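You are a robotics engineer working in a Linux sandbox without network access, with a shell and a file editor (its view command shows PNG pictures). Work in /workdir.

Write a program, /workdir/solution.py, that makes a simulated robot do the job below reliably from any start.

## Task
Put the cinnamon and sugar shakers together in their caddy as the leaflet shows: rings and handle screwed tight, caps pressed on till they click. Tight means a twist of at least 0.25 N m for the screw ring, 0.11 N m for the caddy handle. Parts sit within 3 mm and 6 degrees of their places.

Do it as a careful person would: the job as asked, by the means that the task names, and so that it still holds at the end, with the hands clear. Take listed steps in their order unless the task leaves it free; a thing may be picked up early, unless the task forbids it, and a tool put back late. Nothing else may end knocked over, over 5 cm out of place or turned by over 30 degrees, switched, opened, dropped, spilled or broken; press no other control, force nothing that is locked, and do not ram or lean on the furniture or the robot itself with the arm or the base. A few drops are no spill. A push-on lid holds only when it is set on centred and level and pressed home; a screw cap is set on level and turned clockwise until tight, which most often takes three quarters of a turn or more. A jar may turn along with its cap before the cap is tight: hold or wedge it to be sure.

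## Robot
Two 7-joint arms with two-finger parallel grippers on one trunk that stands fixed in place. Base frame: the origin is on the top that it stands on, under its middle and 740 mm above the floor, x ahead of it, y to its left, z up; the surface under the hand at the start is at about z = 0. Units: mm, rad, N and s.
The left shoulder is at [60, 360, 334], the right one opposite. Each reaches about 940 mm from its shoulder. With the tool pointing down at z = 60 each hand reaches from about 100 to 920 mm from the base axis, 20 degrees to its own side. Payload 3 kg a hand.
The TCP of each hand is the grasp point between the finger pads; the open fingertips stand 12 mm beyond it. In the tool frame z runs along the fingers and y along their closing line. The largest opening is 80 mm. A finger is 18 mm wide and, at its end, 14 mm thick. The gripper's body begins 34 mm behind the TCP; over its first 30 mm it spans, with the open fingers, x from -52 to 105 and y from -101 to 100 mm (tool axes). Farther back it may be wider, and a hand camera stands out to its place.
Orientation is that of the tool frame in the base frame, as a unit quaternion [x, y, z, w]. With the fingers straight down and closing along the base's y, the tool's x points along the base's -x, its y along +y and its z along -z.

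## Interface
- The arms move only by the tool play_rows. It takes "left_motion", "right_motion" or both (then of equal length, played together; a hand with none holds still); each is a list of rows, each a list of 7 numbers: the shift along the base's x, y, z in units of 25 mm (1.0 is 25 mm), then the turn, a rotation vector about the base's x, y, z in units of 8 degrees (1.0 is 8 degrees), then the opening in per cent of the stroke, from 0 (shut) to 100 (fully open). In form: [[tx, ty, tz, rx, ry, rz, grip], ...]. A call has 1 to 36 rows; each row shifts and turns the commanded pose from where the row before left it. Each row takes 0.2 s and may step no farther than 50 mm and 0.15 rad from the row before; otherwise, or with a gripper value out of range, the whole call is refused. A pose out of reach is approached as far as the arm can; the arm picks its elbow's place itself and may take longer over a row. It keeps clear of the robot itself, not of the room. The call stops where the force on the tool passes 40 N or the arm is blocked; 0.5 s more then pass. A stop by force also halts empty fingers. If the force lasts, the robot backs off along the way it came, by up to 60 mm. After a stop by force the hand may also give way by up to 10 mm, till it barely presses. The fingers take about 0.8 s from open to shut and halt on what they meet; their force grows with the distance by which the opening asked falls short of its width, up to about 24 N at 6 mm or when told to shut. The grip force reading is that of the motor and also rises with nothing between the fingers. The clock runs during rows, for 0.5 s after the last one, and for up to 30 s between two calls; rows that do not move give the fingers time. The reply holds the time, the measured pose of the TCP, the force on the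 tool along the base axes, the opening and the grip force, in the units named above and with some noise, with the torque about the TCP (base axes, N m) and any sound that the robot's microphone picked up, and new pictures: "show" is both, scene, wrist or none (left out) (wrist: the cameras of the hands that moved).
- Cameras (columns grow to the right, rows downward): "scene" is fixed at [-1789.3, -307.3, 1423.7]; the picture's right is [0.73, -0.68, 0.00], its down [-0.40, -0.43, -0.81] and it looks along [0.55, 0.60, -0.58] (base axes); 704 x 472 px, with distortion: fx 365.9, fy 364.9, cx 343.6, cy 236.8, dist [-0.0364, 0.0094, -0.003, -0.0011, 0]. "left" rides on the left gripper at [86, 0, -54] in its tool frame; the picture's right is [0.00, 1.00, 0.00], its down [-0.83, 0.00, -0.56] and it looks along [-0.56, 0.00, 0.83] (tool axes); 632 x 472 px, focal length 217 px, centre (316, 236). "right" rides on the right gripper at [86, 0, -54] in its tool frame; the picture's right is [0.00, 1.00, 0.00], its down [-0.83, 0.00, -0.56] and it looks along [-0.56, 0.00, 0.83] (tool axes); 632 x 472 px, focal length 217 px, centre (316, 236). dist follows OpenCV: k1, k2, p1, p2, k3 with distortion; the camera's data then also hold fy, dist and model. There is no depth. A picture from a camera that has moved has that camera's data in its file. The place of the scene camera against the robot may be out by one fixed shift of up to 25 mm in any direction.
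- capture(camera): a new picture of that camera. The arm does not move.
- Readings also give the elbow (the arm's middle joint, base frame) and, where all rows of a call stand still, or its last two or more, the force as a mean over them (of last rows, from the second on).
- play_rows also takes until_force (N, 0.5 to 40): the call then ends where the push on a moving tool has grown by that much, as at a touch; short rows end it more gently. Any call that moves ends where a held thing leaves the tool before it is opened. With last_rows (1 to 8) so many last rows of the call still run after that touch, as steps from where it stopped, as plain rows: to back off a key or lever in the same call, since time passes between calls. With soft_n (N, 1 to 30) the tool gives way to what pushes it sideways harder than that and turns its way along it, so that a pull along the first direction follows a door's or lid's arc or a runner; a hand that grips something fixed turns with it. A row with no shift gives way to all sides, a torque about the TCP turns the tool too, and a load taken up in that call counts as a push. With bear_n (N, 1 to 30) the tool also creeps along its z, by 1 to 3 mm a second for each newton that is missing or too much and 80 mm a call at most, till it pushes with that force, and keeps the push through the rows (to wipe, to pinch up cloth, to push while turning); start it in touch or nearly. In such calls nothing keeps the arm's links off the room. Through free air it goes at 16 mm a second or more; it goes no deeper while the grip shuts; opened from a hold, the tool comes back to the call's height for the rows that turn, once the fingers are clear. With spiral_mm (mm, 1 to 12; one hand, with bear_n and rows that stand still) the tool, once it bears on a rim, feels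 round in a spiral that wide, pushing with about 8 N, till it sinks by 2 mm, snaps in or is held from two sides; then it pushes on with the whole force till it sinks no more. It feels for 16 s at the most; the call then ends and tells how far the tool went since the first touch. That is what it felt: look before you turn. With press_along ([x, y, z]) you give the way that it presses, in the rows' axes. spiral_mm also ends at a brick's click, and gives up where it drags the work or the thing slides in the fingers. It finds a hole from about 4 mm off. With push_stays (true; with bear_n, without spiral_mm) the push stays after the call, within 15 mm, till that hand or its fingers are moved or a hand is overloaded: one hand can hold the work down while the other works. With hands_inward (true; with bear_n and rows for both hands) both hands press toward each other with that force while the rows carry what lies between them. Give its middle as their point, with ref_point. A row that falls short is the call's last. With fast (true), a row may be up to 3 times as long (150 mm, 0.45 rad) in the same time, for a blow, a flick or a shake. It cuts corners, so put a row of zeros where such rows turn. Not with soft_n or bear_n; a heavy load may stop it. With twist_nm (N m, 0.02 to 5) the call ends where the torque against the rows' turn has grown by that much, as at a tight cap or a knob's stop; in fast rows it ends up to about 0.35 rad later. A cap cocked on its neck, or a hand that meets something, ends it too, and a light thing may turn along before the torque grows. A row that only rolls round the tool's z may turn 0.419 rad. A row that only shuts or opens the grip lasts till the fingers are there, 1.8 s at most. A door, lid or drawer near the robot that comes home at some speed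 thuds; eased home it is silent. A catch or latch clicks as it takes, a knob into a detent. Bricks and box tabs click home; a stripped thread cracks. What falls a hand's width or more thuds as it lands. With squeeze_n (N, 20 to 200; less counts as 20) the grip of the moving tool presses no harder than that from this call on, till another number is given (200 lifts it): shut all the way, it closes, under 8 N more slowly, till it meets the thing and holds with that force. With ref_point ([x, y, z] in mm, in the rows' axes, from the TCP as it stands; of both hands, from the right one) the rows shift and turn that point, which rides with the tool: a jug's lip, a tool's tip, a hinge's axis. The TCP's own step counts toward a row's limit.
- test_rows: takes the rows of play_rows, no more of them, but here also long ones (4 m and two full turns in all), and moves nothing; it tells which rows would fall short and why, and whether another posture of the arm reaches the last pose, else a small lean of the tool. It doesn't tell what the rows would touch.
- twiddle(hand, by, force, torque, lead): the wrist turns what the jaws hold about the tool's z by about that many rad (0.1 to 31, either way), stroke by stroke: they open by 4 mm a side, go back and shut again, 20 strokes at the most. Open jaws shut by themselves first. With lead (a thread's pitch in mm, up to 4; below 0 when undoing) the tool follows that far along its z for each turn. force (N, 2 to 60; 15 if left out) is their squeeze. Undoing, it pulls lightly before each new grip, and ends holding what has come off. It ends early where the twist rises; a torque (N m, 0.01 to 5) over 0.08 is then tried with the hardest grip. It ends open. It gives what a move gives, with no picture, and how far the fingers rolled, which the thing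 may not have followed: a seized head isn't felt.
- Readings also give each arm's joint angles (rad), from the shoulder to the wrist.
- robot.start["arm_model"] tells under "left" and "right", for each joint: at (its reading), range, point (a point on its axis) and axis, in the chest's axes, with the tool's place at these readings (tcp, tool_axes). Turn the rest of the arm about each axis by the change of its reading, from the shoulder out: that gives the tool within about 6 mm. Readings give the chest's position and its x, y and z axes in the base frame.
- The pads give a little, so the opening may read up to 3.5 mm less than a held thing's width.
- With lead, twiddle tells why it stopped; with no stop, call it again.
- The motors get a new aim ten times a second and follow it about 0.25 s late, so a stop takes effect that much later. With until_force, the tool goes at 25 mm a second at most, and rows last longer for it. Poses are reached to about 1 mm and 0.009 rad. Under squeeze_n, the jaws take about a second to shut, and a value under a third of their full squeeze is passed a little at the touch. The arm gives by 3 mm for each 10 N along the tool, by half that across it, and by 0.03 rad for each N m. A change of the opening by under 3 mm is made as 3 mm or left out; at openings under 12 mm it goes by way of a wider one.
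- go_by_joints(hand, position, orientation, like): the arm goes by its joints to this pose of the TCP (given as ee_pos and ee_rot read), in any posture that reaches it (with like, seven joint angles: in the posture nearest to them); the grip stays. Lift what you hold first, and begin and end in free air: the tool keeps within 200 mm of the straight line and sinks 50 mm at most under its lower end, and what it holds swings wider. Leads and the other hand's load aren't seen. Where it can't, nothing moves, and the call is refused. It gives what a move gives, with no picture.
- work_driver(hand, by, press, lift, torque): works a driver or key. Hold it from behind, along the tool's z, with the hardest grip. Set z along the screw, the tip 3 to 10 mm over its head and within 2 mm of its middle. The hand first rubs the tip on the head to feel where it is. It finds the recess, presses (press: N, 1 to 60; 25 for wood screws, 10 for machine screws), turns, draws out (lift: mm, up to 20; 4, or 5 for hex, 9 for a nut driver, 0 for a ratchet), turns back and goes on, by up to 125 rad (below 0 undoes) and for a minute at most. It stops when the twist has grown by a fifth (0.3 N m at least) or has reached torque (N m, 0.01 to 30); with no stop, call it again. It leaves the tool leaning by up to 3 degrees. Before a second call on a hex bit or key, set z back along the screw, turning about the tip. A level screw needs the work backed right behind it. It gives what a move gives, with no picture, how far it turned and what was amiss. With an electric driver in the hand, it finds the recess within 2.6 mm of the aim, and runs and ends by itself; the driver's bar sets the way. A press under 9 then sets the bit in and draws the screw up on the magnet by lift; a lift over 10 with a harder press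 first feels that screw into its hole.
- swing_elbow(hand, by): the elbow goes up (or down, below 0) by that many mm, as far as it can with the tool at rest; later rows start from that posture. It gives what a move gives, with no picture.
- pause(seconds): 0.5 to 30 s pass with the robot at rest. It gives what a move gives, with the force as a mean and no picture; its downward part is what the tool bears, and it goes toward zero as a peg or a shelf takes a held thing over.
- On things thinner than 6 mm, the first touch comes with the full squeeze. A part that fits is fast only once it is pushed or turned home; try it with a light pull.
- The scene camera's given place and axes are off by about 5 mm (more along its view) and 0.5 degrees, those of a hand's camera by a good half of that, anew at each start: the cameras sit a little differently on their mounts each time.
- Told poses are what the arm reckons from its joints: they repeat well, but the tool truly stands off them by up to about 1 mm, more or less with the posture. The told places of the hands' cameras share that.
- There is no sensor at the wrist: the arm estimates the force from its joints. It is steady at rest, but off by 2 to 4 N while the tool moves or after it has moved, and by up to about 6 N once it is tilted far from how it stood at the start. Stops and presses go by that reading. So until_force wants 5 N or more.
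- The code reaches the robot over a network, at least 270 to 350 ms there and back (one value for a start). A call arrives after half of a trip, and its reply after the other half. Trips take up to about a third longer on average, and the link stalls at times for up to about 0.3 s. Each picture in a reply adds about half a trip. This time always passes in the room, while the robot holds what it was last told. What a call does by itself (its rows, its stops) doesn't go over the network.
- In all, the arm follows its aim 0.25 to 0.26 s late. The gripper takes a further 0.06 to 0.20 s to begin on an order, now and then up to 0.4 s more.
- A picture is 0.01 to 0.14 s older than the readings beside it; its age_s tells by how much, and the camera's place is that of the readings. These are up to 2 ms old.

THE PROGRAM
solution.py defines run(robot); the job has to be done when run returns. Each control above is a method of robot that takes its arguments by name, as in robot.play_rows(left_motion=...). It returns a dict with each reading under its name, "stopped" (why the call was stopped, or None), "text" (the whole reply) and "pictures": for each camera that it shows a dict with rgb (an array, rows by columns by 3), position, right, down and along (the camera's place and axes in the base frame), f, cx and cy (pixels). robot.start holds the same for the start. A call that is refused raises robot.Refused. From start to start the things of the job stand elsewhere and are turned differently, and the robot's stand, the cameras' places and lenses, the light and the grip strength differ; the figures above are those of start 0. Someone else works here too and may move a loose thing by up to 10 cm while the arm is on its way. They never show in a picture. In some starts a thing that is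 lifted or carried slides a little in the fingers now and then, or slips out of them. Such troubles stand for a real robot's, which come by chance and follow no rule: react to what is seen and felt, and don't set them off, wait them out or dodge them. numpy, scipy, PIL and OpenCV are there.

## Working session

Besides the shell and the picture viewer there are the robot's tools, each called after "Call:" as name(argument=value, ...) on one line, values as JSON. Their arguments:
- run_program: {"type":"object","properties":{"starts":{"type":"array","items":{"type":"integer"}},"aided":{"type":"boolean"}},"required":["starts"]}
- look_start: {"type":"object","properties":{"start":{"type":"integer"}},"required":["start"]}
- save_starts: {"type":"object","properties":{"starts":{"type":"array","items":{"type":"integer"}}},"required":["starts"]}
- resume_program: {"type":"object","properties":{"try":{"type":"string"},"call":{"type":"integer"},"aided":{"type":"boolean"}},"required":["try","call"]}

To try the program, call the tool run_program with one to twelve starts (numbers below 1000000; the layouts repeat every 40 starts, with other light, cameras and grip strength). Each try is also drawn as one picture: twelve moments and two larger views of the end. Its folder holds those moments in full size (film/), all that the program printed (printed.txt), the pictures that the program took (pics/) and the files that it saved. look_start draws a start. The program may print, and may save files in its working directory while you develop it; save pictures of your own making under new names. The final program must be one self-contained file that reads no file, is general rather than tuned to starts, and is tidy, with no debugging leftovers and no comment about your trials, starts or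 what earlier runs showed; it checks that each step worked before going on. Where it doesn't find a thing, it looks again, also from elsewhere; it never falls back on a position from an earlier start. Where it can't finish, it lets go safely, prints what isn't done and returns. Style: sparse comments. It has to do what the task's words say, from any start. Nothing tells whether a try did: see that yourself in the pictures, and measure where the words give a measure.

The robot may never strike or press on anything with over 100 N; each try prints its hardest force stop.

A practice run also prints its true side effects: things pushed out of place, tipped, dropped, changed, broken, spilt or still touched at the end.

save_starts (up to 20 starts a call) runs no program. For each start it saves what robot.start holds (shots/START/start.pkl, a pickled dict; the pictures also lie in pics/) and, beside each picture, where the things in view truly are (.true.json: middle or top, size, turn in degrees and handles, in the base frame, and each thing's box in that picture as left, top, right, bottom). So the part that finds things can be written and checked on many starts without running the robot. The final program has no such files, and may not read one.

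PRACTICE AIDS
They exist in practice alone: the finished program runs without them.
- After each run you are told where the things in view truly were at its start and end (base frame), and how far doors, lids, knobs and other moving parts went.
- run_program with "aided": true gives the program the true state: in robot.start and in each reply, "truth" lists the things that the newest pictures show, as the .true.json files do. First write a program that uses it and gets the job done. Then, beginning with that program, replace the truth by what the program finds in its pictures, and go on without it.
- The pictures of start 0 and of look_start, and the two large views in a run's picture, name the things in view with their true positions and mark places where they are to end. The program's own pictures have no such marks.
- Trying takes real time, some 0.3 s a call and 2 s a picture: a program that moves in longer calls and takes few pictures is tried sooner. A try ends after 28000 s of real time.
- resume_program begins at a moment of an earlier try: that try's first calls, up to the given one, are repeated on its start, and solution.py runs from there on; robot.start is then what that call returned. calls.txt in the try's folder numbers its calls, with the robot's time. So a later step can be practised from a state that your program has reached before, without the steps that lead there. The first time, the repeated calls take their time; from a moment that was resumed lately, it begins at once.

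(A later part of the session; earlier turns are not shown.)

```bash
cd /workdir && ls && wc -l src/*.py && cat src/a_base.py
```

```text
__pycache__
dev
mk.sh
pics
res.sh
runs
shots
solution.py
src
start0
tab.py
   375 src/a_base.py
   435 src/b_eye.py
   131 src/c_hand.py
   470 src/d_plan.py
   226 src/e_look.py
   450 src/f_job.py
  2087 total
"""Assemble the cinnamon and sugar shakers in their caddy, using two arms and their wrist cameras.

Lengths are in mm and angles in rad. A pose is [x, y, z, yaw, tilt]: the jaws always close along
a level line, and a positive tilt swings the fingers from straight down toward the camera's side.
"""
from collections import Counter
from contextlib import suppress
from copy import copy
from dataclasses import dataclass, replace
from functools import lru_cache
from itertools import chain, islice, product
from operator import itemgetter

import cv2
import numpy as np
from scipy.spatial.transform import Rotation

rad = np.radians
norm = np.linalg.norm
first_item = itemgetter(0)
UP = np.array([0., 0., 1.])


class Trouble(Exception):
    """A step did not work out."""


def spin(axis, angle):
    return Rotation.from_rotvec(np.multiply.outer(angle, axis)).as_matrix()


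def axes(pose):
    return spin(UP, pose[..., 3]) @ spin((0., 1., 0.), pose[..., 4]) @ np.diag([-1., 1., -1.])


def moved(pose, shift=(0, 0, 0), yaw=0.):
    out = np.array(pose, float)
    out[..., :3] += shift
    out[..., 3] += yaw
    return out


def spaced(goals, step, turn):
    """Poses at most a step and a turn apart that lead from the first goal through the others."""
    poses = []
    for start, goal in zip(goals, goals[1:]):
        count = max(1, np.ceil(norm(goal[:3] - start[:3]) / step), np.ceil(norm(goal[3:] - start[3:]) / turn))
        poses += list(np.linspace(start, goal, int(count) + 1)[1:])
    return np.array(poses)


def heading(angle):
    return np.stack([np.cos(angle), np.sin(angle), np.zeros_like(angle)], -1)


def wrap(angle):
    return (angle + np.pi) % (2 * np.pi) - np.pi


def circle(radius, z, count=16):
    return radius * heading(np.arange(count) * 2 * np.pi / count) + z * UP


# ---------------------------------------------------------------- the things

@dataclass(frozen=True)
class Kind:
    stack: tuple = ()   # solid discs (radius, from z, to z) above its foot
    block: tuple = ()   # half length, half width and height, if it is a block
    rims: tuple = ()    # sharp circles (radius, z, x)
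    bands: tuple = ()   # finer circles, which tell its ends apart when it lies on its side
    rests: tuple = ()   # pitches in degrees at which it may lie after a fall
    grip: float = 0     # height at which it is held
    width: float = 0    # opening of the jaws on it
    opening: float = 0  # opening of the jaws round it
    sag: float = 4      # how far it may slide down in the jaws and still be held firmly
    seat: float = 0     # height of its foot once it is set in its place
    entry: float = 0    # how far above that it can catch

    @property
    def height(self):
        return (self.block or self.stack[-1])[2]


WELL_OFFSET, WELL_RADIUS, STUD_TOP = 45., 26.5, 38.
RING_HOME, RING_PITCH = 78.5, 3.
RIGHTING = rad(82)
HANDLE_STOWED, HANDLE_HOME, HANDLE_PITCH = 5., 25.5, 1.25
KNOB_HEIGHT, KNOB_WIDTH = 131., 28.
JAR = Kind(((25, 0, 70), (24, 70, 82)), rims=((24, 82, 0), (21.2, 82, 0), (25, 0, 0)),
           bands=((25, 20, 0), (25, 24, 0), (25, 61, 0), (25, 66, 0)),
           rests=(90, 180), grip=60, width=50, opening=67, sag=22, seat=8, entry=18)
SIEVE = Kind(((21, 0, 6), (24, 6, 8), (18.3, 8, 21.5), (16.6, 21.5, 23)),
             rims=((24, 8, 0), (18.3, 21.5, 0), (16.6, 23.2, 0), (18.4, 8, 0), (20.8, 0, 0), (23.9, 6, 0)),
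             rests=(113, 180), grip=21, width=36, opening=56, seat=84, entry=6)
RING = Kind(((27.8, 0, 15),), rims=((27.8, 15, 0), (19.4, 14.7, 0), (27.6, 0, 0), (24.6, 0, 0)),
            rests=(90, 180), grip=14.5, width=56, opening=73, seat=83, entry=24)
CAP = Kind(((22, 0, 16),), rims=((21.9, 15.7, 0), (22, 0, 0), (19, 0, 0)), bands=((22, 12.5, 0),),
           rests=(90, 180), grip=14.5, width=44, opening=61, seat=96, entry=11)
HANDLE = Kind(((6, 0, 18), (4.6, 18, 123), (13.8, 123, 140.3), (9, 140.3, 143)),
              rims=((13.7, 140.3, 0), (13.6, 123, 0)),
              rests=(76, 86.5, 100), grip=112, width=9.5, opening=45, seat=30, entry=8)
HOLDER = Kind(block=(25, 25, 30), rims=((10, 30, 0),))
CADDY = Kind(block=(82, 38, 26), rims=((WELL_RADIUS, 26, -WELL_OFFSET), (WELL_RADIUS, 26, WELL_OFFSET)),
             grip=24, width=37, opening=54)


@lru_cache
def sharp_edges(kind, lying):
    """Points on the rims and corners, and the tangents there."""
    points, tangents = [np.empty((0, 3))], [np.empty((0, 3))]
    for radius, z, x in kind.rims + kind.bands * lying:
        points.append(circle(radius, z, 48) + [x, 0, 0])
        tangents.append(np.roll(circle(1, 0, 48), -12, axis=0))
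    if kind.block:
        corners = np.array([[-1, -1, 1], [1, -1, 1], [1, 1, 1], [-1, 1, 1]]) * kind.block
        for corner, following in zip(corners, np.roll(corners, 1, axis=0)):
            for end in (following, corner * [1, 1, 0]):
                length = norm(end - corner)
                points.append(np.linspace(corner, end, int(length / 4))[1:-1])
                tangents.append(0 * points[-1] + (end - corner) / length)
    return np.vstack(points), np.vstack(tangents)


@dataclass(eq=False)
class Thing:
    """Its pos is the middle of its foot; its pitch leans its axis from upright toward its yaw."""
    name: str
    kind: Kind
    pos: np.ndarray
    yaw: float = 0.
    pitch: float = 0.
    on: "Thing" = None

    @property
    def frame(self):
        cos, sin, up, out = np.cos(self.yaw), np.sin(self.yaw), np.cos(self.pitch), np.sin(self.pitch)
        return np.array([[cos * up, -sin, cos * out], [sin * up, cos, sin * out], [-out, 0, up]])

    @property
    def axis(self):
        return self.frame[:, 2]

    @property
    def middle(self):
        return self.pos + self.axis * self.kind.height / 2

    @property
    def base(self):
        return self if self.on is None else self.on.base

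    @property
    def lying(self):
        return bool(0 < self.pitch < np.pi)

    @property
    def lift(self):
        """How far it has to rise before it may move sideways."""
        return 14 + self.kind.sag + (0 if self.on is None else 25 if self.on.kind is HOLDER else self.kind.entry)

    def laid(self, point, pitch):
        """A copy that rests on the table at that pitch, with its middle over the point."""
        thing = Thing(self.name, self.kind, 0 * UP, self.yaw, pitch)
        thing.pos = np.r_[(point - thing.middle)[:2], -thing.outline()[:, 2].min()]
        return thing

    def righted(self, point):
        """A copy over the point that is as near to upright as one turn of the wrist gets it."""
        return self.laid(point, max(0., self.pitch - RIGHTING))

    def prisms(self):
        """Rows of x, y, yaw, half length, half width, rounding, top, taper."""
        rows, axis = [], self.axis
        up, out = abs(axis[2]), np.hypot(*axis[:2])
        for radius, low, high in self.kind.stack:
            (x, y, z), half = self.pos + axis * (low + high) / 2, (high - low) / 2
            rows.append((x, y, self.yaw, half * out, radius * (1 - up), radius * up, z + half * up + radius * out, 0))
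        if self.kind.block:
            rows.append((*self.pos[:2], self.yaw, *self.kind.block[:2], 0, self.kind.block[2], 0))
        if self.kind is CADDY:
            rows.append((*self.pos[:2], 0, 0, 0, 3, STUD_TOP, 0))
        return rows

    def outline(self):
        """Points on its skin, from its foot, in the base's axes."""
        if self.kind.block:
            return np.mgrid[-1:1:13j, -1:1:7j, 0:1:2j].reshape(3, -1).T * self.kind.block @ self.frame.T
        return np.vstack([circle(radius, z, 12) for radius, low, high in self.kind.stack
                          for z in np.linspace(low, high, int(high - low) // 25 + 2)]) @ self.frame.T

    def edges(self, eye):
        """Points and tangents of its sharp edges and of its contours as seen from the eye, in its own frame."""
        points, tangents = ([part] for part in sharp_edges(self.kind, self.lying))
        x, y, _ = (eye - self.pos) @ self.frame
        for radius, low, high in self.kind.stack:
            if np.hypot(x, y) > 1.5 * radius:
                for side in np.array([-1, 1]) * np.arccos(radius / np.hypot(x, y)):
                    points.append(radius * heading(np.arctan2(y, x) + side) + np.outer(np.arange(low + 3, high - 2, 4), UP))
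                    tangents.append(0 * points[-1] + UP)
        points, tangents = np.vstack(points), np.vstack(tangents)
        if self.kind is HANDLE and not self.pitch:
            sharp = (points[:, 2] < 140) | ((points[:, :2] * ([x, y] - points[:, :2])).sum(1) < 0)
            return points[sharp], tangents[sharp]
        return points, tangents

    def hides(self, points, eye):
        """Which of the points it hides from the eye."""
        start, ray = (points - self.pos) @ self.frame, (eye - points) @ self.frame + 1e-9
        hidden = np.zeros(len(points), bool)
        for radius, low, high in self.kind.stack:
            enter, leave = np.sort((np.array([[low + .3], [high - .3]]) - start[:, 2]) / ray[:, 2], axis=0).clip(0, 1)
            nearest = np.clip(-(start * ray)[:, :2].sum(1) / (ray ** 2)[:, :2].sum(1), enter, leave)
            hidden |= (leave > enter) & (norm((start + nearest[:, None] * ray)[:, :2], axis=1) < radius - .3)
        if self.kind.block:
            high = np.array(self.kind.block) - .3
            enter, leave = np.sort([(high * [-1, -1, 0] - start) / ray, (high - start) / ray], axis=0).clip(0, 1)
            hidden |= leave.min(1) > enter.max(1)
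        return hidden

    def rests_on(self, other):
        return self.on is not None and (self.on is other or self.on.rests_on(other))


def prism_gap(points, prisms):
    gap = np.full(points.shape[:-1], np.inf, np.float32)
    px, py, pz = np.moveaxis(points.astype(np.float32), -1, 0)
    for x, y, yaw, length, width, rounding, top, taper in np.float32(prisms):
        cos, sin = np.cos(yaw), np.sin(yaw)
        u = np.abs((px - x) * cos + (py - y) * sin) - length + taper * np.minimum(pz, top)
        v = np.abs((py - y) * cos - (px - x) * sin) - width
        side = np.hypot(np.maximum(u, 0), np.maximum(v, 0)) + np.minimum(np.maximum(u, v), 0) - rounding
        above = pz - top
        gap = np.minimum(gap, np.hypot(np.maximum(side, 0), np.maximum(above, 0))
                         + np.minimum(np.maximum(side, above), 0))
    return gap


class Room:
    """What the hands have to keep clear of."""
    CORNER, SHAPE, CELL = np.array([-60., -800., 0.]), (360, 900), 2.
    CHART = CORNER + CELL * np.moveaxis(np.indices((*SHAPE, 1))[..., 0], 0, -1)
    CLUTTER_EDGE, CLUTTER_TOP = 14, 42

    def __init__(self):
        self.things = {}
        self.fixed = [(0, 0, 0, 0, 0, 50, 100, 0), (5, 0, 0, 75, 26, 0, 130, 0),
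                      (-5, 0, 0, 0, 0, 24, 900, 0), (790, 0, 0, 100, 2000, 0, 2000, 0)]
        for y in (-360, 360):
            self.fixed += [(60, y, 0, 0, 0, 74, 50, 0), (60, y, 0, 0, 0, 62, 390, 0),
                           (-10, y, 0, 80, 95, 0, 70, 0)]
        self.leaflets, self.sheets = [], []
        self.clutter = np.full(self.SHAPE, 1e3)

    @classmethod
    def window(cls, point, radius):
        """The part of the chart round a point."""
        middle = ((point - cls.CORNER)[:2] / cls.CELL).clip(0, cls.SHAPE).astype(int)
        return tuple(slice(max(0, at - int(radius / cls.CELL)), at + int(radius / cls.CELL)) for at in middle)

    def add_leaflet(self, foot, yaw):
        x, y, _ = foot + 137 * heading(yaw)
        self.leaflets.append((x, y, yaw, 139, 212, 0, 267, .51))
        corners = np.array([[depth, side, z] for depth, z in ((0, 0), (137, 265), (274, 0)) for side in (-210, 210)])
        self.sheets.append(foot + corners @ spin(UP, yaw).T)

    def mark_clutter(self, bare):
        """Whatever is neither bare table nor known is kept clear of as well, as a heap that is low at its edge."""
        unknown = (bare < .25) & (prism_gap(self.CHART, self.fixed + self.leaflets) > 45)
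        unknown = cv2.morphologyEx(np.uint8(unknown), cv2.MORPH_OPEN, np.ones((4, 4), np.uint8))
        outside, inside = (cv2.distanceTransform(part, cv2.DIST_L2, 5) for part in (1 - unknown, unknown))
        self.clutter = self.CELL * (outside - inside)

    def gap(self, points, skip=()):
        """Distance of each point from the nearest obstacle, the table aside."""
        prisms = [row for t in self.things.values() if t not in skip for row in t.prisms()]
        cell = np.clip(((points - self.CORNER)[..., :2] / self.CELL + .5).astype(int), 0, np.array(self.SHAPE) - 1)
        beside = self.clutter[cell[..., 0], cell[..., 1]]
        above = points[..., 2] - np.clip(-beside, self.CLUTTER_EDGE, self.CLUTTER_TOP)
        clutter = np.hypot(np.maximum(beside, 0), np.maximum(above, 0))
        return np.minimum(prism_gap(points, self.fixed + self.leaflets + prisms), clutter)


# ---------------------------------------------------------------- the robot's shape

HAND_BOXES = np.array([
    [[-21, -103, -100], [21, 103, -34]], [[-33, -38, -112], [33, 38, -75]],
    [[-55, -17, -82], [-20, 17, -43]], [[75, -14, -80], [109, 14, -47]],
    [[25, -14, -100], [80, 14, -68]], [[-25, -95, -160], [25, 95, -112]]], float)


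def finger_points(opening):
    z = np.array([12, 4, -4, -12, -20, -28.])
    outer = np.interp(z, [-25, 0, 12], [30, 16, 14])
    one = np.vstack([np.c_[x + 0 * z, opening / 2 + share * outer, z] for x in (-9, 9) for share in (0, .5, 1)])
    return np.stack([one, one * [1, -1, 1]])


@lru_cache
def hand_points(opening):
    skin = [finger_points(opening).reshape(-1, 3)]
    for low, high in HAND_BOXES:
        ticks = [np.linspace(a, b, int(np.ceil((b - a) / 19)) + 1) for a, b in zip(low, high)]
        grid = np.stack(np.meshgrid(*ticks), -1).reshape(-1, 3)
        skin.append(grid[((grid == low) | (grid == high)).any(1)])
    return np.vstack(skin)


def placed(points, poses):
    """Points of the tool's frame, in the base's, for each pose."""
    return points @ np.swapaxes(axes(poses), -1, -2) + poses[..., None, :3]


def ball_gap(points, centres, radii):
    return (norm(points[..., :, None, :] - centres[..., None, :, :], axis=-1) - radii).min(-1)


class Arm:
    RADII = np.array([75, 65, 65, 65, 72, 62, 60, 58, 58, 58, 58, 56, 50.])
    UPPER, LOWER = slice(0, 4), slice(4, None)

    def __init__(self, start, side):
        model = start["arm_model"][side]
        chest, origin = np.array(start["chest axes"]).T, np.array(start["chest position"])
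        self.at = np.array(model["at"])
        self.low, self.high = np.array(model["range"]).T
        self.points = np.array(model["point"]) @ chest.T + origin
        self.joints = np.array(model["axis"]) @ chest.T
        self.joints /= norm(self.joints, axis=1, keepdims=True)
        self.tcp = chest @ model["tcp"] + origin
        self.tool = Rotation.from_matrix(chest @ np.array(model["tool_axes"]).T).as_matrix()
        self.base = self.points[0] * [1, 1, 0]
        self.sense = np.sign(self.joints[0, 2])

    def bearing(self, point):
        return np.arctan2(point[..., 1] - self.base[1], point[..., 0] - self.base[0])

    def forward(self, q):
        rot, shift = np.tile(np.eye(3), (len(q), 1, 1)), np.zeros((len(q), 3))
        points, joints = [], []
        for i in range(7):
            points.append(rot @ self.points[i] + shift)
            joints.append(rot @ self.joints[i])
            rot = rot @ spin(self.joints[i], q[:, i] - self.at[i])
            shift = points[-1] - rot @ self.points[i]
        return rot @ self.tcp + shift, rot @ self.tool, np.stack(points, 1), np.stack(joints, 1)

    def solve(self, poses, q=None, steps=45):
        """Joint angles for the poses, and which of them are reached well inside the joints' ranges."""
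        want = axes(poses)
        if q is None:
            bearing = self.bearing(poses[:, :3] - 150 * want[:, :, 2])
            q = np.tile([0, 0, 0, 2.1, 0, 1.1, 0.], (len(poses), 1))
            q[:, 0], q[:, 6] = self.sense * bearing, self.sense * (bearing - poses[:, 3])
        middle, half = (self.low + self.high) / 2, (self.high - self.low) / 2
        for step in range(steps):
            tcp, tool, points, joints = self.forward(q)
            error = np.c_[(poses[:, :3] - tcp) / 400, Rotation.from_matrix(want @ tool.swapaxes(1, 2)).as_rotvec()]
            jac_t = np.concatenate([np.cross(joints, tcp[:, None] - points) / 400, joints], 2)
            jac = jac_t.swapaxes(1, 2)
            ease = (-.25 * ((q - middle) / half) ** 7 * (step < steps - 8))[..., None]
            change = (jac_t @ np.linalg.solve(jac @ jac_t + 1e-3 * np.eye(6), error[..., None] - jac @ ease)
                      + ease)[..., 0]
            q = np.clip(q + change / np.maximum(1, np.abs(change).max(1, keepdims=True) / .4), self.low, self.high)
        inside = np.minimum(q - self.low, self.high - q) > [.15, .1, .15, .05, .15, .15, .3]
        return q, (norm(error, axis=1) < .004) & inside.all(1) & (q[:, 3] > .65)

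    def balls(self, q):
        """Centres of the spheres that wrap the links."""
        tcp, tool, points, joints = self.forward(q)
        shoulder, upper, elbow, wrist = (points[:, i] for i in (1, 2, 3, 5))
        centres = [shoulder + (upper - shoulder) * k for k in (0, .3, .6, .9)]
        centres += [elbow + (wrist - elbow) * k for k in (0, .25, .5, .75)]
        centres += [wrist + 60 * joints[:, 5], wrist - 60 * joints[:, 5], wrist]
        centres += [tcp - back * tool[:, :, 2] for back in (207, 150)]
        return np.stack(centres, 1)
```

```bash
cd /workdir && cat src/b_eye.py
```

```text
# ---------------------------------------------------------------- seeing

def lookup(field, pixels):
    """The field's values at the pixels, and zero outside it."""
    count = pixels.size // 2
    block = np.zeros((count // 512 + 1, 512, 2), np.float32)
    block.reshape(-1, 2)[:count] = pixels.reshape(-1, 2)
    values = cv2.remap(field, block, None, cv2.INTER_LINEAR, borderMode=cv2.BORDER_CONSTANT)
    return values.reshape(-1, *field.shape[2:])[:count].reshape(pixels.shape[:-1] + field.shape[2:])


def slopes(image):
    return [cv2.Scharr(image, cv2.CV_32F, *order, scale=1 / 32) for order in ((1, 0), (0, 1))]


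def edge_field(gx, gy):
    """The cosine and sine of twice each edge's direction, fading where the edge is faint."""
    xx, xy, yy = (gx * gx).sum(2), (gx * gy).sum(2), (gy * gy).sum(2)
    return np.dstack([xx - yy, 2 * xy]) / (xx + yy + FAINT_EDGE ** 2)[..., None]


def doubled(normals):
    return np.stack([normals[..., 0] ** 2 - normals[..., 1] ** 2, 2 * normals[..., 0] * normals[..., 1]], -1)


FAINT_EDGE = .06
SURE = .42


class View:
    """A picture of a hand's camera, with its mount's error taken out."""

    def __init__(self, picture, hand):
        self.hand = hand
        self.told = np.array(picture["position"], float)
        self.axes = np.array([picture[axis] for axis in ("right", "down", "along")], float)
        self.focus, self.centre = picture["f"], np.array([picture["cx"], picture["cy"]]) - .5
        self.rgb, self.blur = picture["rgb"], 0.
        self.clear = np.zeros(self.rgb.shape[:2], np.uint8)
        self.clear[3:-3, 3:-3] = 1
        palm = np.mgrid[-30:24:2j, -110:110:2j, -34:-33].reshape(3, -1).T
        self.clear[int(self.project(hand.tcp + palm @ hand.tool.T)[:, 1].min()) - 3:] = 0
        for finger in finger_points(hand.opening):
            self.blank(hand.tcp + finger @ hand.tool.T)

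    def blank(self, points):
        hull = cv2.convexHull(np.int32(self.project(points).round()))
        cv2.fillConvexPoly(self.clear, hull, 0)
        cv2.polylines(self.clear, [hull], True, 0, 9)

    def without(self, bodies):
        """A copy that leaves out these sets of points and all between them."""
        view = copy(self)
        view.clear = self.clear.copy()
        for points in bodies:
            view.blank(points)
        return view

    @property
    @lru_cache(5)
    def image(self):
        return cv2.GaussianBlur(np.log(np.float32(self.rgb) + 14), (0, 0), .6)

    @property
    @lru_cache(4)
    def slopes(self):
        return slopes(self.image)

    @property
    @lru_cache(4)
    def field(self):
        field = edge_field(*self.slopes) * self.clear[..., None]
        return cv2.GaussianBlur(field, (0, 0), self.blur) if self.blur else field

    @property
    def position(self):
        return self.told + self.hand.mount[:3] @ self.axes

    def project(self, points):
        local = (points - self.position) @ self.axes.T
        local = local + np.cross(local, self.hand.mount[3:])
        return self.centre + self.focus * local[..., :2] / np.maximum(local[..., 2:], 1.)

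    def shows(self, points):
        return lookup(self.clear, self.project(points)) > 0

    def trace(self, thing, others):
        """The thing's edges that show here: points in its own frame, and their normals in the picture."""
        points, tangents = thing.edges(self.position)
        world = thing.pos + points @ thing.frame.T
        keep = self.shows(world)
        for other in {thing, *others}:
            if keep.any():
                keep[keep] = ~other.hides(world[keep], self.position)
        along = self.project(world + tangents @ thing.frame.T)[keep] - self.project(world)[keep]
        return points[keep], along[:, ::-1] * [1, -1] / np.maximum(norm(along, axis=1, keepdims=True), 1e-6)

    def agreement(self, points, normals):
        """How well the picture's edges run through each of the points, from -1 to 1."""
        return (lookup(self.field, self.project(points)) * doubled(normals)).sum(-1)

    def match(self, points, normals, reach):
        """Where along each normal the nearest good edge lies, and how good it is."""
        offsets = np.arange(-reach - .5, reach + .6, .5)
        pixels = self.project(points)[:, None] + offsets[:, None] * normals[:, None]
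        gx, gy = (lookup(slope, pixels) for slope in self.slopes)
        nx, ny = normals.T[..., None, None]
        across, along = norm(gx * nx + gy * ny, axis=-1), norm(gy * nx - gx * ny, axis=-1)
        before, middle, after = across[:, :-2], across[:, 1:-1], across[:, 2:]
        worth = ((across ** 2 - along ** 2) / (across ** 2 + along ** 2 + FAINT_EDGE ** 2))[:, 1:-1]
        worth = np.maximum(worth, 0) * (middle >= before) * (middle > after)
        best = np.arange(len(points)), (worth * np.exp(-(offsets[1:-1] / reach) ** 2)).argmax(1)
        fine = (after - before)[best] / np.maximum((2 * middle - before - after)[best], 1e-6) / 4
        return (pixels[:, 1:-1][best] * normals).sum(1) + np.clip(fine, -.25, .25), worth[best]


def adjust(views, things, others, place, start, spread, reaches=(2.5, 1.5, 1.5)):
    """Fit the things' edges to the views by the numbers that place() applies; returns them."""
    values = start = np.array(start, float)
    for reach in reaches:
        place(values)
        pairs = []
        for view in views:
            for thing in things:
                points, normals = view.trace(thing, others)
                if len(points) > 5:
                    target, worth = view.match(thing.pos + points @ thing.frame.T, normals, reach)
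                    pairs.append((view, thing, points, normals, target, worth))
        if not pairs:
            break

        def misses(trial):
            place(trial)
            return np.concatenate([(view.project(thing.pos + points @ thing.frame.T) * normals).sum(1) - target
                                   for view, thing, points, normals, target, _ in pairs])

        miss, worth = misses(values), np.concatenate([pair[-1] for pair in pairs])
        jacobian = np.stack([(misses(values + step) - miss) / .01 for step in .01 * np.diag(spread)], 1)
        change = np.zeros(len(values))
        for _ in range(6):
            weight = worth / (1 + ((miss + jacobian @ change) / (.3 * reach)) ** 2) / 3
            change = -np.linalg.solve(jacobian.T * weight @ jacobian + np.eye(len(values)),
                                      jacobian.T * weight @ miss + (values - start) / spread)
        values = values + change * spread
    place(values)
    return values


def likeness(view, thing, others):
    """How well the view bears the thing out, and on how many points."""
    points, normals = view.trace(thing, others)
    if len(points) < 8:
        return 0., 0
    world = thing.pos + points @ thing.frame.T
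    target, worth = view.match(world, normals, 1.5)
    return np.mean(worth * np.exp(-((view.project(world) * normals).sum(1) - target) ** 2 / 2)), len(points)


def appraise(views, things, others):
    """The mean likeness in the views that show them, with a doubt against things seen only a little."""
    total, weight = 0., 10.
    for view in views:
        for thing in things:
            score, count = likeness(view, thing, others)
            share = count / (norm(view.position - thing.pos) / 300) ** 2
            total, weight = total + score * share, weight + share
    return total / weight


def nearest(views, point, count):
    """The closest views that show the point."""
    return sorted((view for view in views if view.shows(point)), key=lambda view: norm(view.position - point))[:count]


def mover(things):
    """A function that shifts things that stand together, and turns them about the first, from where they are now."""
    pivot, origins = things[0].middle, [(thing.pos, thing.yaw) for thing in things]

    def place(values):
        turn = spin(UP, values[2])
        for thing, (pos, yaw) in zip(things, origins):
            thing.pos, thing.yaw = pivot + turn @ (pos - pivot) + [*values[:2], 0], yaw + values[2]

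    return place


def locate(views, things, others, radius, turns=(0.,), room=None, step=1.5):
    """Shift things that stand together to where the views show them best, up to the radius away."""
    place = mover(things)
    ticks = np.linspace(-radius, radius, 2 * min(45, round(radius / step)) + 1).round(3)
    shifts = np.stack(np.meshgrid(ticks, ticks, 0), -1).reshape(-1, 3)
    if room:
        shifts = shifts[(room.gap(things[0].middle + shifts, room.things.values()) > 5) | ~shifts.any(1)]
    scores = np.zeros((len(turns), len(shifts)))
    for score, turn in zip(scores, turns):
        place([0, 0, turn])
        count = 30
        for view, thing in product(views, things):
            points, normals = view.trace(thing, others)
            score += np.concatenate([view.agreement(thing.pos + points @ thing.frame.T + some[:, None], normals).sum(1)
                                     for some in np.array_split(shifts, len(shifts) // 1300 + 1)])
            count += len(points)
        score /= count ** .7
    turn, shift = np.unravel_index(scores.argmax(), scores.shape)
    adjust(views, things, others, place, [*shifts[shift, :2], turns[turn]], np.array([2, 2, .04]))


def pinpoint(view, things, others, radius=9.):
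    """Put things that stand together where the view shows them; False if it does not show them near there."""
    place = mover(things)
    log("pinpoint?", things[0].name, things[0].pos)
    turns = rad(np.arange(-24, 25, 3)) if things[0].kind.block or things[0].lying else (0.,)
    locate([view], things, others, radius, turns)
    score = appraise([view], things, others)
    log("pinpoint", things[0].name, round(score, 2), things[0].pos)
    if score < SURE:
        place([0, 0, 0])
    return score >= SURE


def measure_load(view, hand):
    """Correct by the view how far the part has slid in the jaws."""
    load, part = hand.load, hand.load.part
    foot = load.foot

    def place(values):
        load.foot = foot + values[0] * np.cross((0, 1, 0), load.axis) + values[1] * load.axis
        part.pos = hand.tcp + hand.tool @ load.foot

    def score(values):
        place(values)
        return likeness(view, part, [])[0] - .08 * abs(values[0]) - min(.1, .02 * abs(values[1]))

    trials = np.mgrid[-1:1.1:.5, -part.kind.sag - 9:1.1:.5].reshape(2, -1).T
    values = adjust([view], [part], [], place, max(trials, key=score), np.array([.3, .5]))
    log("load", part.name, round(likeness(view, part, [])[0], 2), values)
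    if likeness(view, part, [])[0] < SURE:
        place(np.zeros(2))


def hoop(radius):
    """What the edge field of a circle looks like on the chart."""
    x, y = np.mgrid[-16:17, -16:17] * Room.CELL
    band = np.maximum(0, 1 - np.abs(np.hypot(x, y) - radius) / Room.CELL)
    return np.float32(doubled(heading(np.arctan2(x, y))) * band[..., None] / band.sum())


def votes(views, circles, window=np.s_[:, :]):
    """For each place on the table, how well the views show these circles (radius, z) over it."""
    total, weight = 0., 1e-3
    for view in views:
        for radius, z in circles:
            points = Room.CHART[window] + z * UP
            pixels = view.project(points)
            clear = np.float32(lookup(view.clear, pixels))
            field = edge_field(*slopes(lookup(view.image, pixels))) * clear[..., None]
            score = sum(cv2.filter2D(field[..., i], -1, hoop(radius)[..., i]) for i in (0, 1))
            steep = np.clip(1.4 - norm((points - view.position)[..., :2], axis=-1) / (view.position[2] - z + 100), 0, 1)
            total = total + cv2.dilate(score, np.ones((3, 3))) * steep
            weight = weight + cv2.blur(clear, (17, 17)) * steep
    return total / (weight + .15 * len(circles))


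def best_of(angles, chart_at):
    """For each cell, the highest value that the chart takes at any of the angles, and that angle."""
    best, which = -np.inf, 0.
    for angle in angles:
        chart = chart_at(angle)
        best, which = np.maximum(best, chart), np.where(chart > best, angle, which)
    return best, which


def peaks(chart, count, apart=16):
    """The cells of the chart's highest peaks."""
    chart, cells = chart.copy(), []
    for _ in range(count):
        row, column = np.unravel_index(chart.argmax(), chart.shape)
        cells.append((row, column))
        cv2.circle(chart, (int(column), int(row)), int(apart / Room.CELL), -1., -1)
    return cells


CIRCLES = {JAR: ((22.6, 82),), SIEVE: ((24, 8), (17.6, 22)), RING: ((27.8, 15), (19.4, 15)), CAP: ((22, 16),),
           HOLDER: ((10, 30), (14, 143)), CADDY: ((WELL_RADIUS, 26),)}


def candidates(views, kind, count, around=None):
    """Things of the kind at the likeliest places on the table, or within a hand's reach of a point."""
    window = np.s_[:, :] if around is None else Room.window(around, 260)
    singles, places = np.float32(votes(views, CIRCLES[kind], window)), Room.CHART[window]
    cells = np.dstack(np.indices(singles.shape)[::-1])

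    def pairs(yaw):
        apart = heading(yaw)[1::-1] * WELL_OFFSET / Room.CELL
        return np.minimum(lookup(singles, cells + apart), lookup(singles, cells - apart))

    chart, yaws = best_of(rad(np.arange(0, 180, 3)), pairs) if kind is CADDY else (singles, np.zeros(singles.shape))
    return [Thing("", kind, places[cell].copy(), yaws[cell]) for cell in peaks(chart, count)]


def with_handle(things):
    """The things, and the handle that stands in the holder among them."""
    return [*things] + [Thing("handle", HANDLE, thing.pos + HANDLE_STOWED * UP, on=thing)
                        for thing in things if thing.kind is HOLDER]


def identify(views, kinds, known=(), around=None):
    """The best matches on the table for a list of kinds, clear of each other and of the known things."""
    options = []
    for kind in dict.fromkeys(kinds):
        for thing in candidates(views, kind, 3 if kind.block else 7, around):
            group, close = with_handle([thing]), nearest(views, thing.pos + 20 * UP, 4)
            turns = {CADDY: rad([0, -3, 3]), HOLDER: rad(np.arange(0, 90, 5))}.get(kind, (0.,))
            locate(close, group, [*known, *group], 4.5, turns)
            options.append((appraise(close, group, [*known, *group]), thing))
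    found, wanted = [], list(kinds)
    for score, thing in sorted(options, key=first_item, reverse=True):
        taken = [row for other in (*known, *found) for row in other.prisms()]
        if score > SURE and thing.kind in wanted and prism_gap(thing.pos + thing.outline() * [1, 1, 0], taken).min() > -3:
            log("found", thing.pos, round(score, 2))
            found.append(thing)
            wanted.remove(thing.kind)
    return found


def seek(view, thing, room, around, rests):
    """The best-supported way in which the thing may stand or lie near a point, or None."""
    known = [other for other in room.things.values() if other.base is not thing]
    view = view.without(room.sheets + [other.pos + other.outline() for other in known])
    options = [] if thing.kind is HANDLE else identify([view], [thing.kind], known, around)
    trials = [match.laid(match.pos, np.pi) for match in options if 180 in thing.kind.rests]
    rough = copy(view)
    rough.blur = 1.2
    for pitch in rests:
        tiles = []
        for x, y, yaw in product((-100, 0, 100), (-100, 0, 100), range(0, 360, 30) if pitch < 180 else [0]):
            tiles.append(Thing(thing.name, thing.kind, around, rad(yaw)).laid(around + [x, y, 0], rad(pitch)))
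            turns = rad(np.arange(-12, 13, 4 if thing.kind is HANDLE else 12))
            locate([rough], tiles[-1:], [], 51., turns if pitch < 180 else (0.,), room, step=3.)
        for trial in sorted(tiles, key=lambda trial: -appraise([view], [trial], []))[:3]:
            trials += [trial, copy(trial)]
            mover(trials[-1:])([0, 0, np.pi])
    for trial in trials:
        locate([view], [trial], [], 9., rad(np.arange(-8, 9, 2)) if trial.lying else (0.,))
    options += trials
    ranked = []
    for option in options:
        score, count = likeness(view, option, [])
        log("seek", option.middle, np.degrees([option.yaw, option.pitch]).round(), round(score, 2), count)
        if score > SURE + .05 and count > 30 and room.gap(option.middle, room.things.values()) > 5:
            ranked.append(((score - SURE) * count, option))
    return max(ranked, key=first_item, default=(0, None))[1]


def colours(views, points, things):
    """The colour, as logarithms, at each of the points in each view that shows nearly all of them."""
    for view in views:
        shown = view.shows(points)
        for thing in things:
            shown &= ~thing.hides(points, view.position)
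        if shown.mean() > .8:
            yield view, lookup(view.image, view.project(points))


def warmth(views, thing):
    """How much redder than blue its top is."""
    top = thing.pos + circle(9, thing.outline()[:, 2].max())
    shades = [np.median(colour[:, 0] - colour[:, 2]) for _, colour in colours(nearest(views, thing.pos, 6), top, [])]
    return np.median(shades or [.5])


def bare_table(views, things):
    """For each place on the chart, the share of the views that show bare wood there."""
    samples = []
    for view in views:
        view = view.without(thing.pos + thing.outline() for thing in things)
        pixels = view.project(Room.CHART)
        red, green, blue = np.moveaxis(lookup(view.image, pixels), -1, 0)
        weight = lookup(view.clear, pixels) * (300 / norm(Room.CHART - view.position, axis=-1)) ** 3
        samples.append((view.hand, np.float16(np.dstack([red - green, green - blue])), np.float16(weight)))
    near = prism_gap(Room.CHART, [row for thing in things for row in thing.prisms()]) < 50
    total, weights = np.full(Room.SHAPE, .01), np.full(Room.SHAPE, .02)
    for hand, tint, weight in samples:
        wood = np.median(np.vstack([t[near & (w > .2)] for h, t, w in samples if h is hand]).astype(float), axis=0)
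        total += weight * (norm(tint - wood, axis=-1) < .45 * norm(wood))
        weights += weight
    return total / weights


def find_leaflets(bare):
    """Foot and yaw of each leaflet: a long straight border at the back with wood before it and paper behind."""
    border = np.minimum(np.roll(2 * bare - 1, 2, axis=0), np.roll(1 - 2 * bare, -2, axis=0))
    border = np.pad(np.float32(border), ((0, 0), (100, 0)))
    x, y = np.mgrid[-45:46, -110:111] * Room.CELL

    def lines(yaw):
        line = (np.abs(x * np.cos(yaw) + y * np.sin(yaw)) < 4) & (np.abs(y * np.cos(yaw) - x * np.sin(yaw)) < 210)
        return cv2.filter2D(border, -1, np.float32(line / line.sum()), borderType=cv2.BORDER_CONSTANT)

    best, yaws = best_of(rad(np.arange(-20, 21)), lines)
    best = best * (np.abs(Room.CHART[:, :1, 0] - 470) < 140)
    log("leaflets", [best[cell] for cell in peaks(best, 2, 400)])
    return [(Room.CORNER + Room.CELL * np.array([row, column - 100, 0]), yaws[row, column])
            for row, column in peaks(best, 2, 400) if best[row, column] > .08]


def label_side(views, caddy, things):
    """Positive if the pale sugar label lies toward the caddy's +x, negative if not, small if it is not seen."""
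    evidence = 0.
    for side in (1, -1):
        strip = np.mgrid[-8:70:4, -38.5:-38, 10:18:3].reshape(3, -1).T
        points = caddy.pos + strip * [side, side, 1] @ caddy.frame.T
        for view, colour in colours(views, points, things):
            way = view.position - points.mean(0)
            facing = -side * caddy.frame[:, 1] @ way * 300 / norm(way) ** 2
            paler = np.median(colour[strip[:, 0] > 22, 2]) - np.median(colour[strip[:, 0] < 10, 2])
            if facing > .2:
                log("label", side, round(facing, 2), round(paler, 2))
                evidence += side * facing * np.clip(4 * paler - 1, -1, 1)
    return evidence


def calibrate(views, hands, things):
    """Find how the cameras sit on their mounts, together with the places of the things."""
    def place(values):
        for hand, mount in zip(hands, values[:12].reshape(2, 6)):
            hand.mount = mount
        for thing, (x, y, yaw) in zip(things, values[12:].reshape(-1, 3)):
            thing.pos, thing.yaw = np.array([x, y, thing.pos[2]]), yaw

    start = np.r_[np.zeros(12), np.ravel([[*thing.pos[:2], thing.yaw] for thing in things])]
    spread = np.r_[np.tile([3, 3, 4, .006, .006, .006], 2), np.tile([6, 6, .06], len(things))]
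    adjust(views, things, things, place, start, spread, (6, 4, 3, 2, 1.5, 1.5))
```

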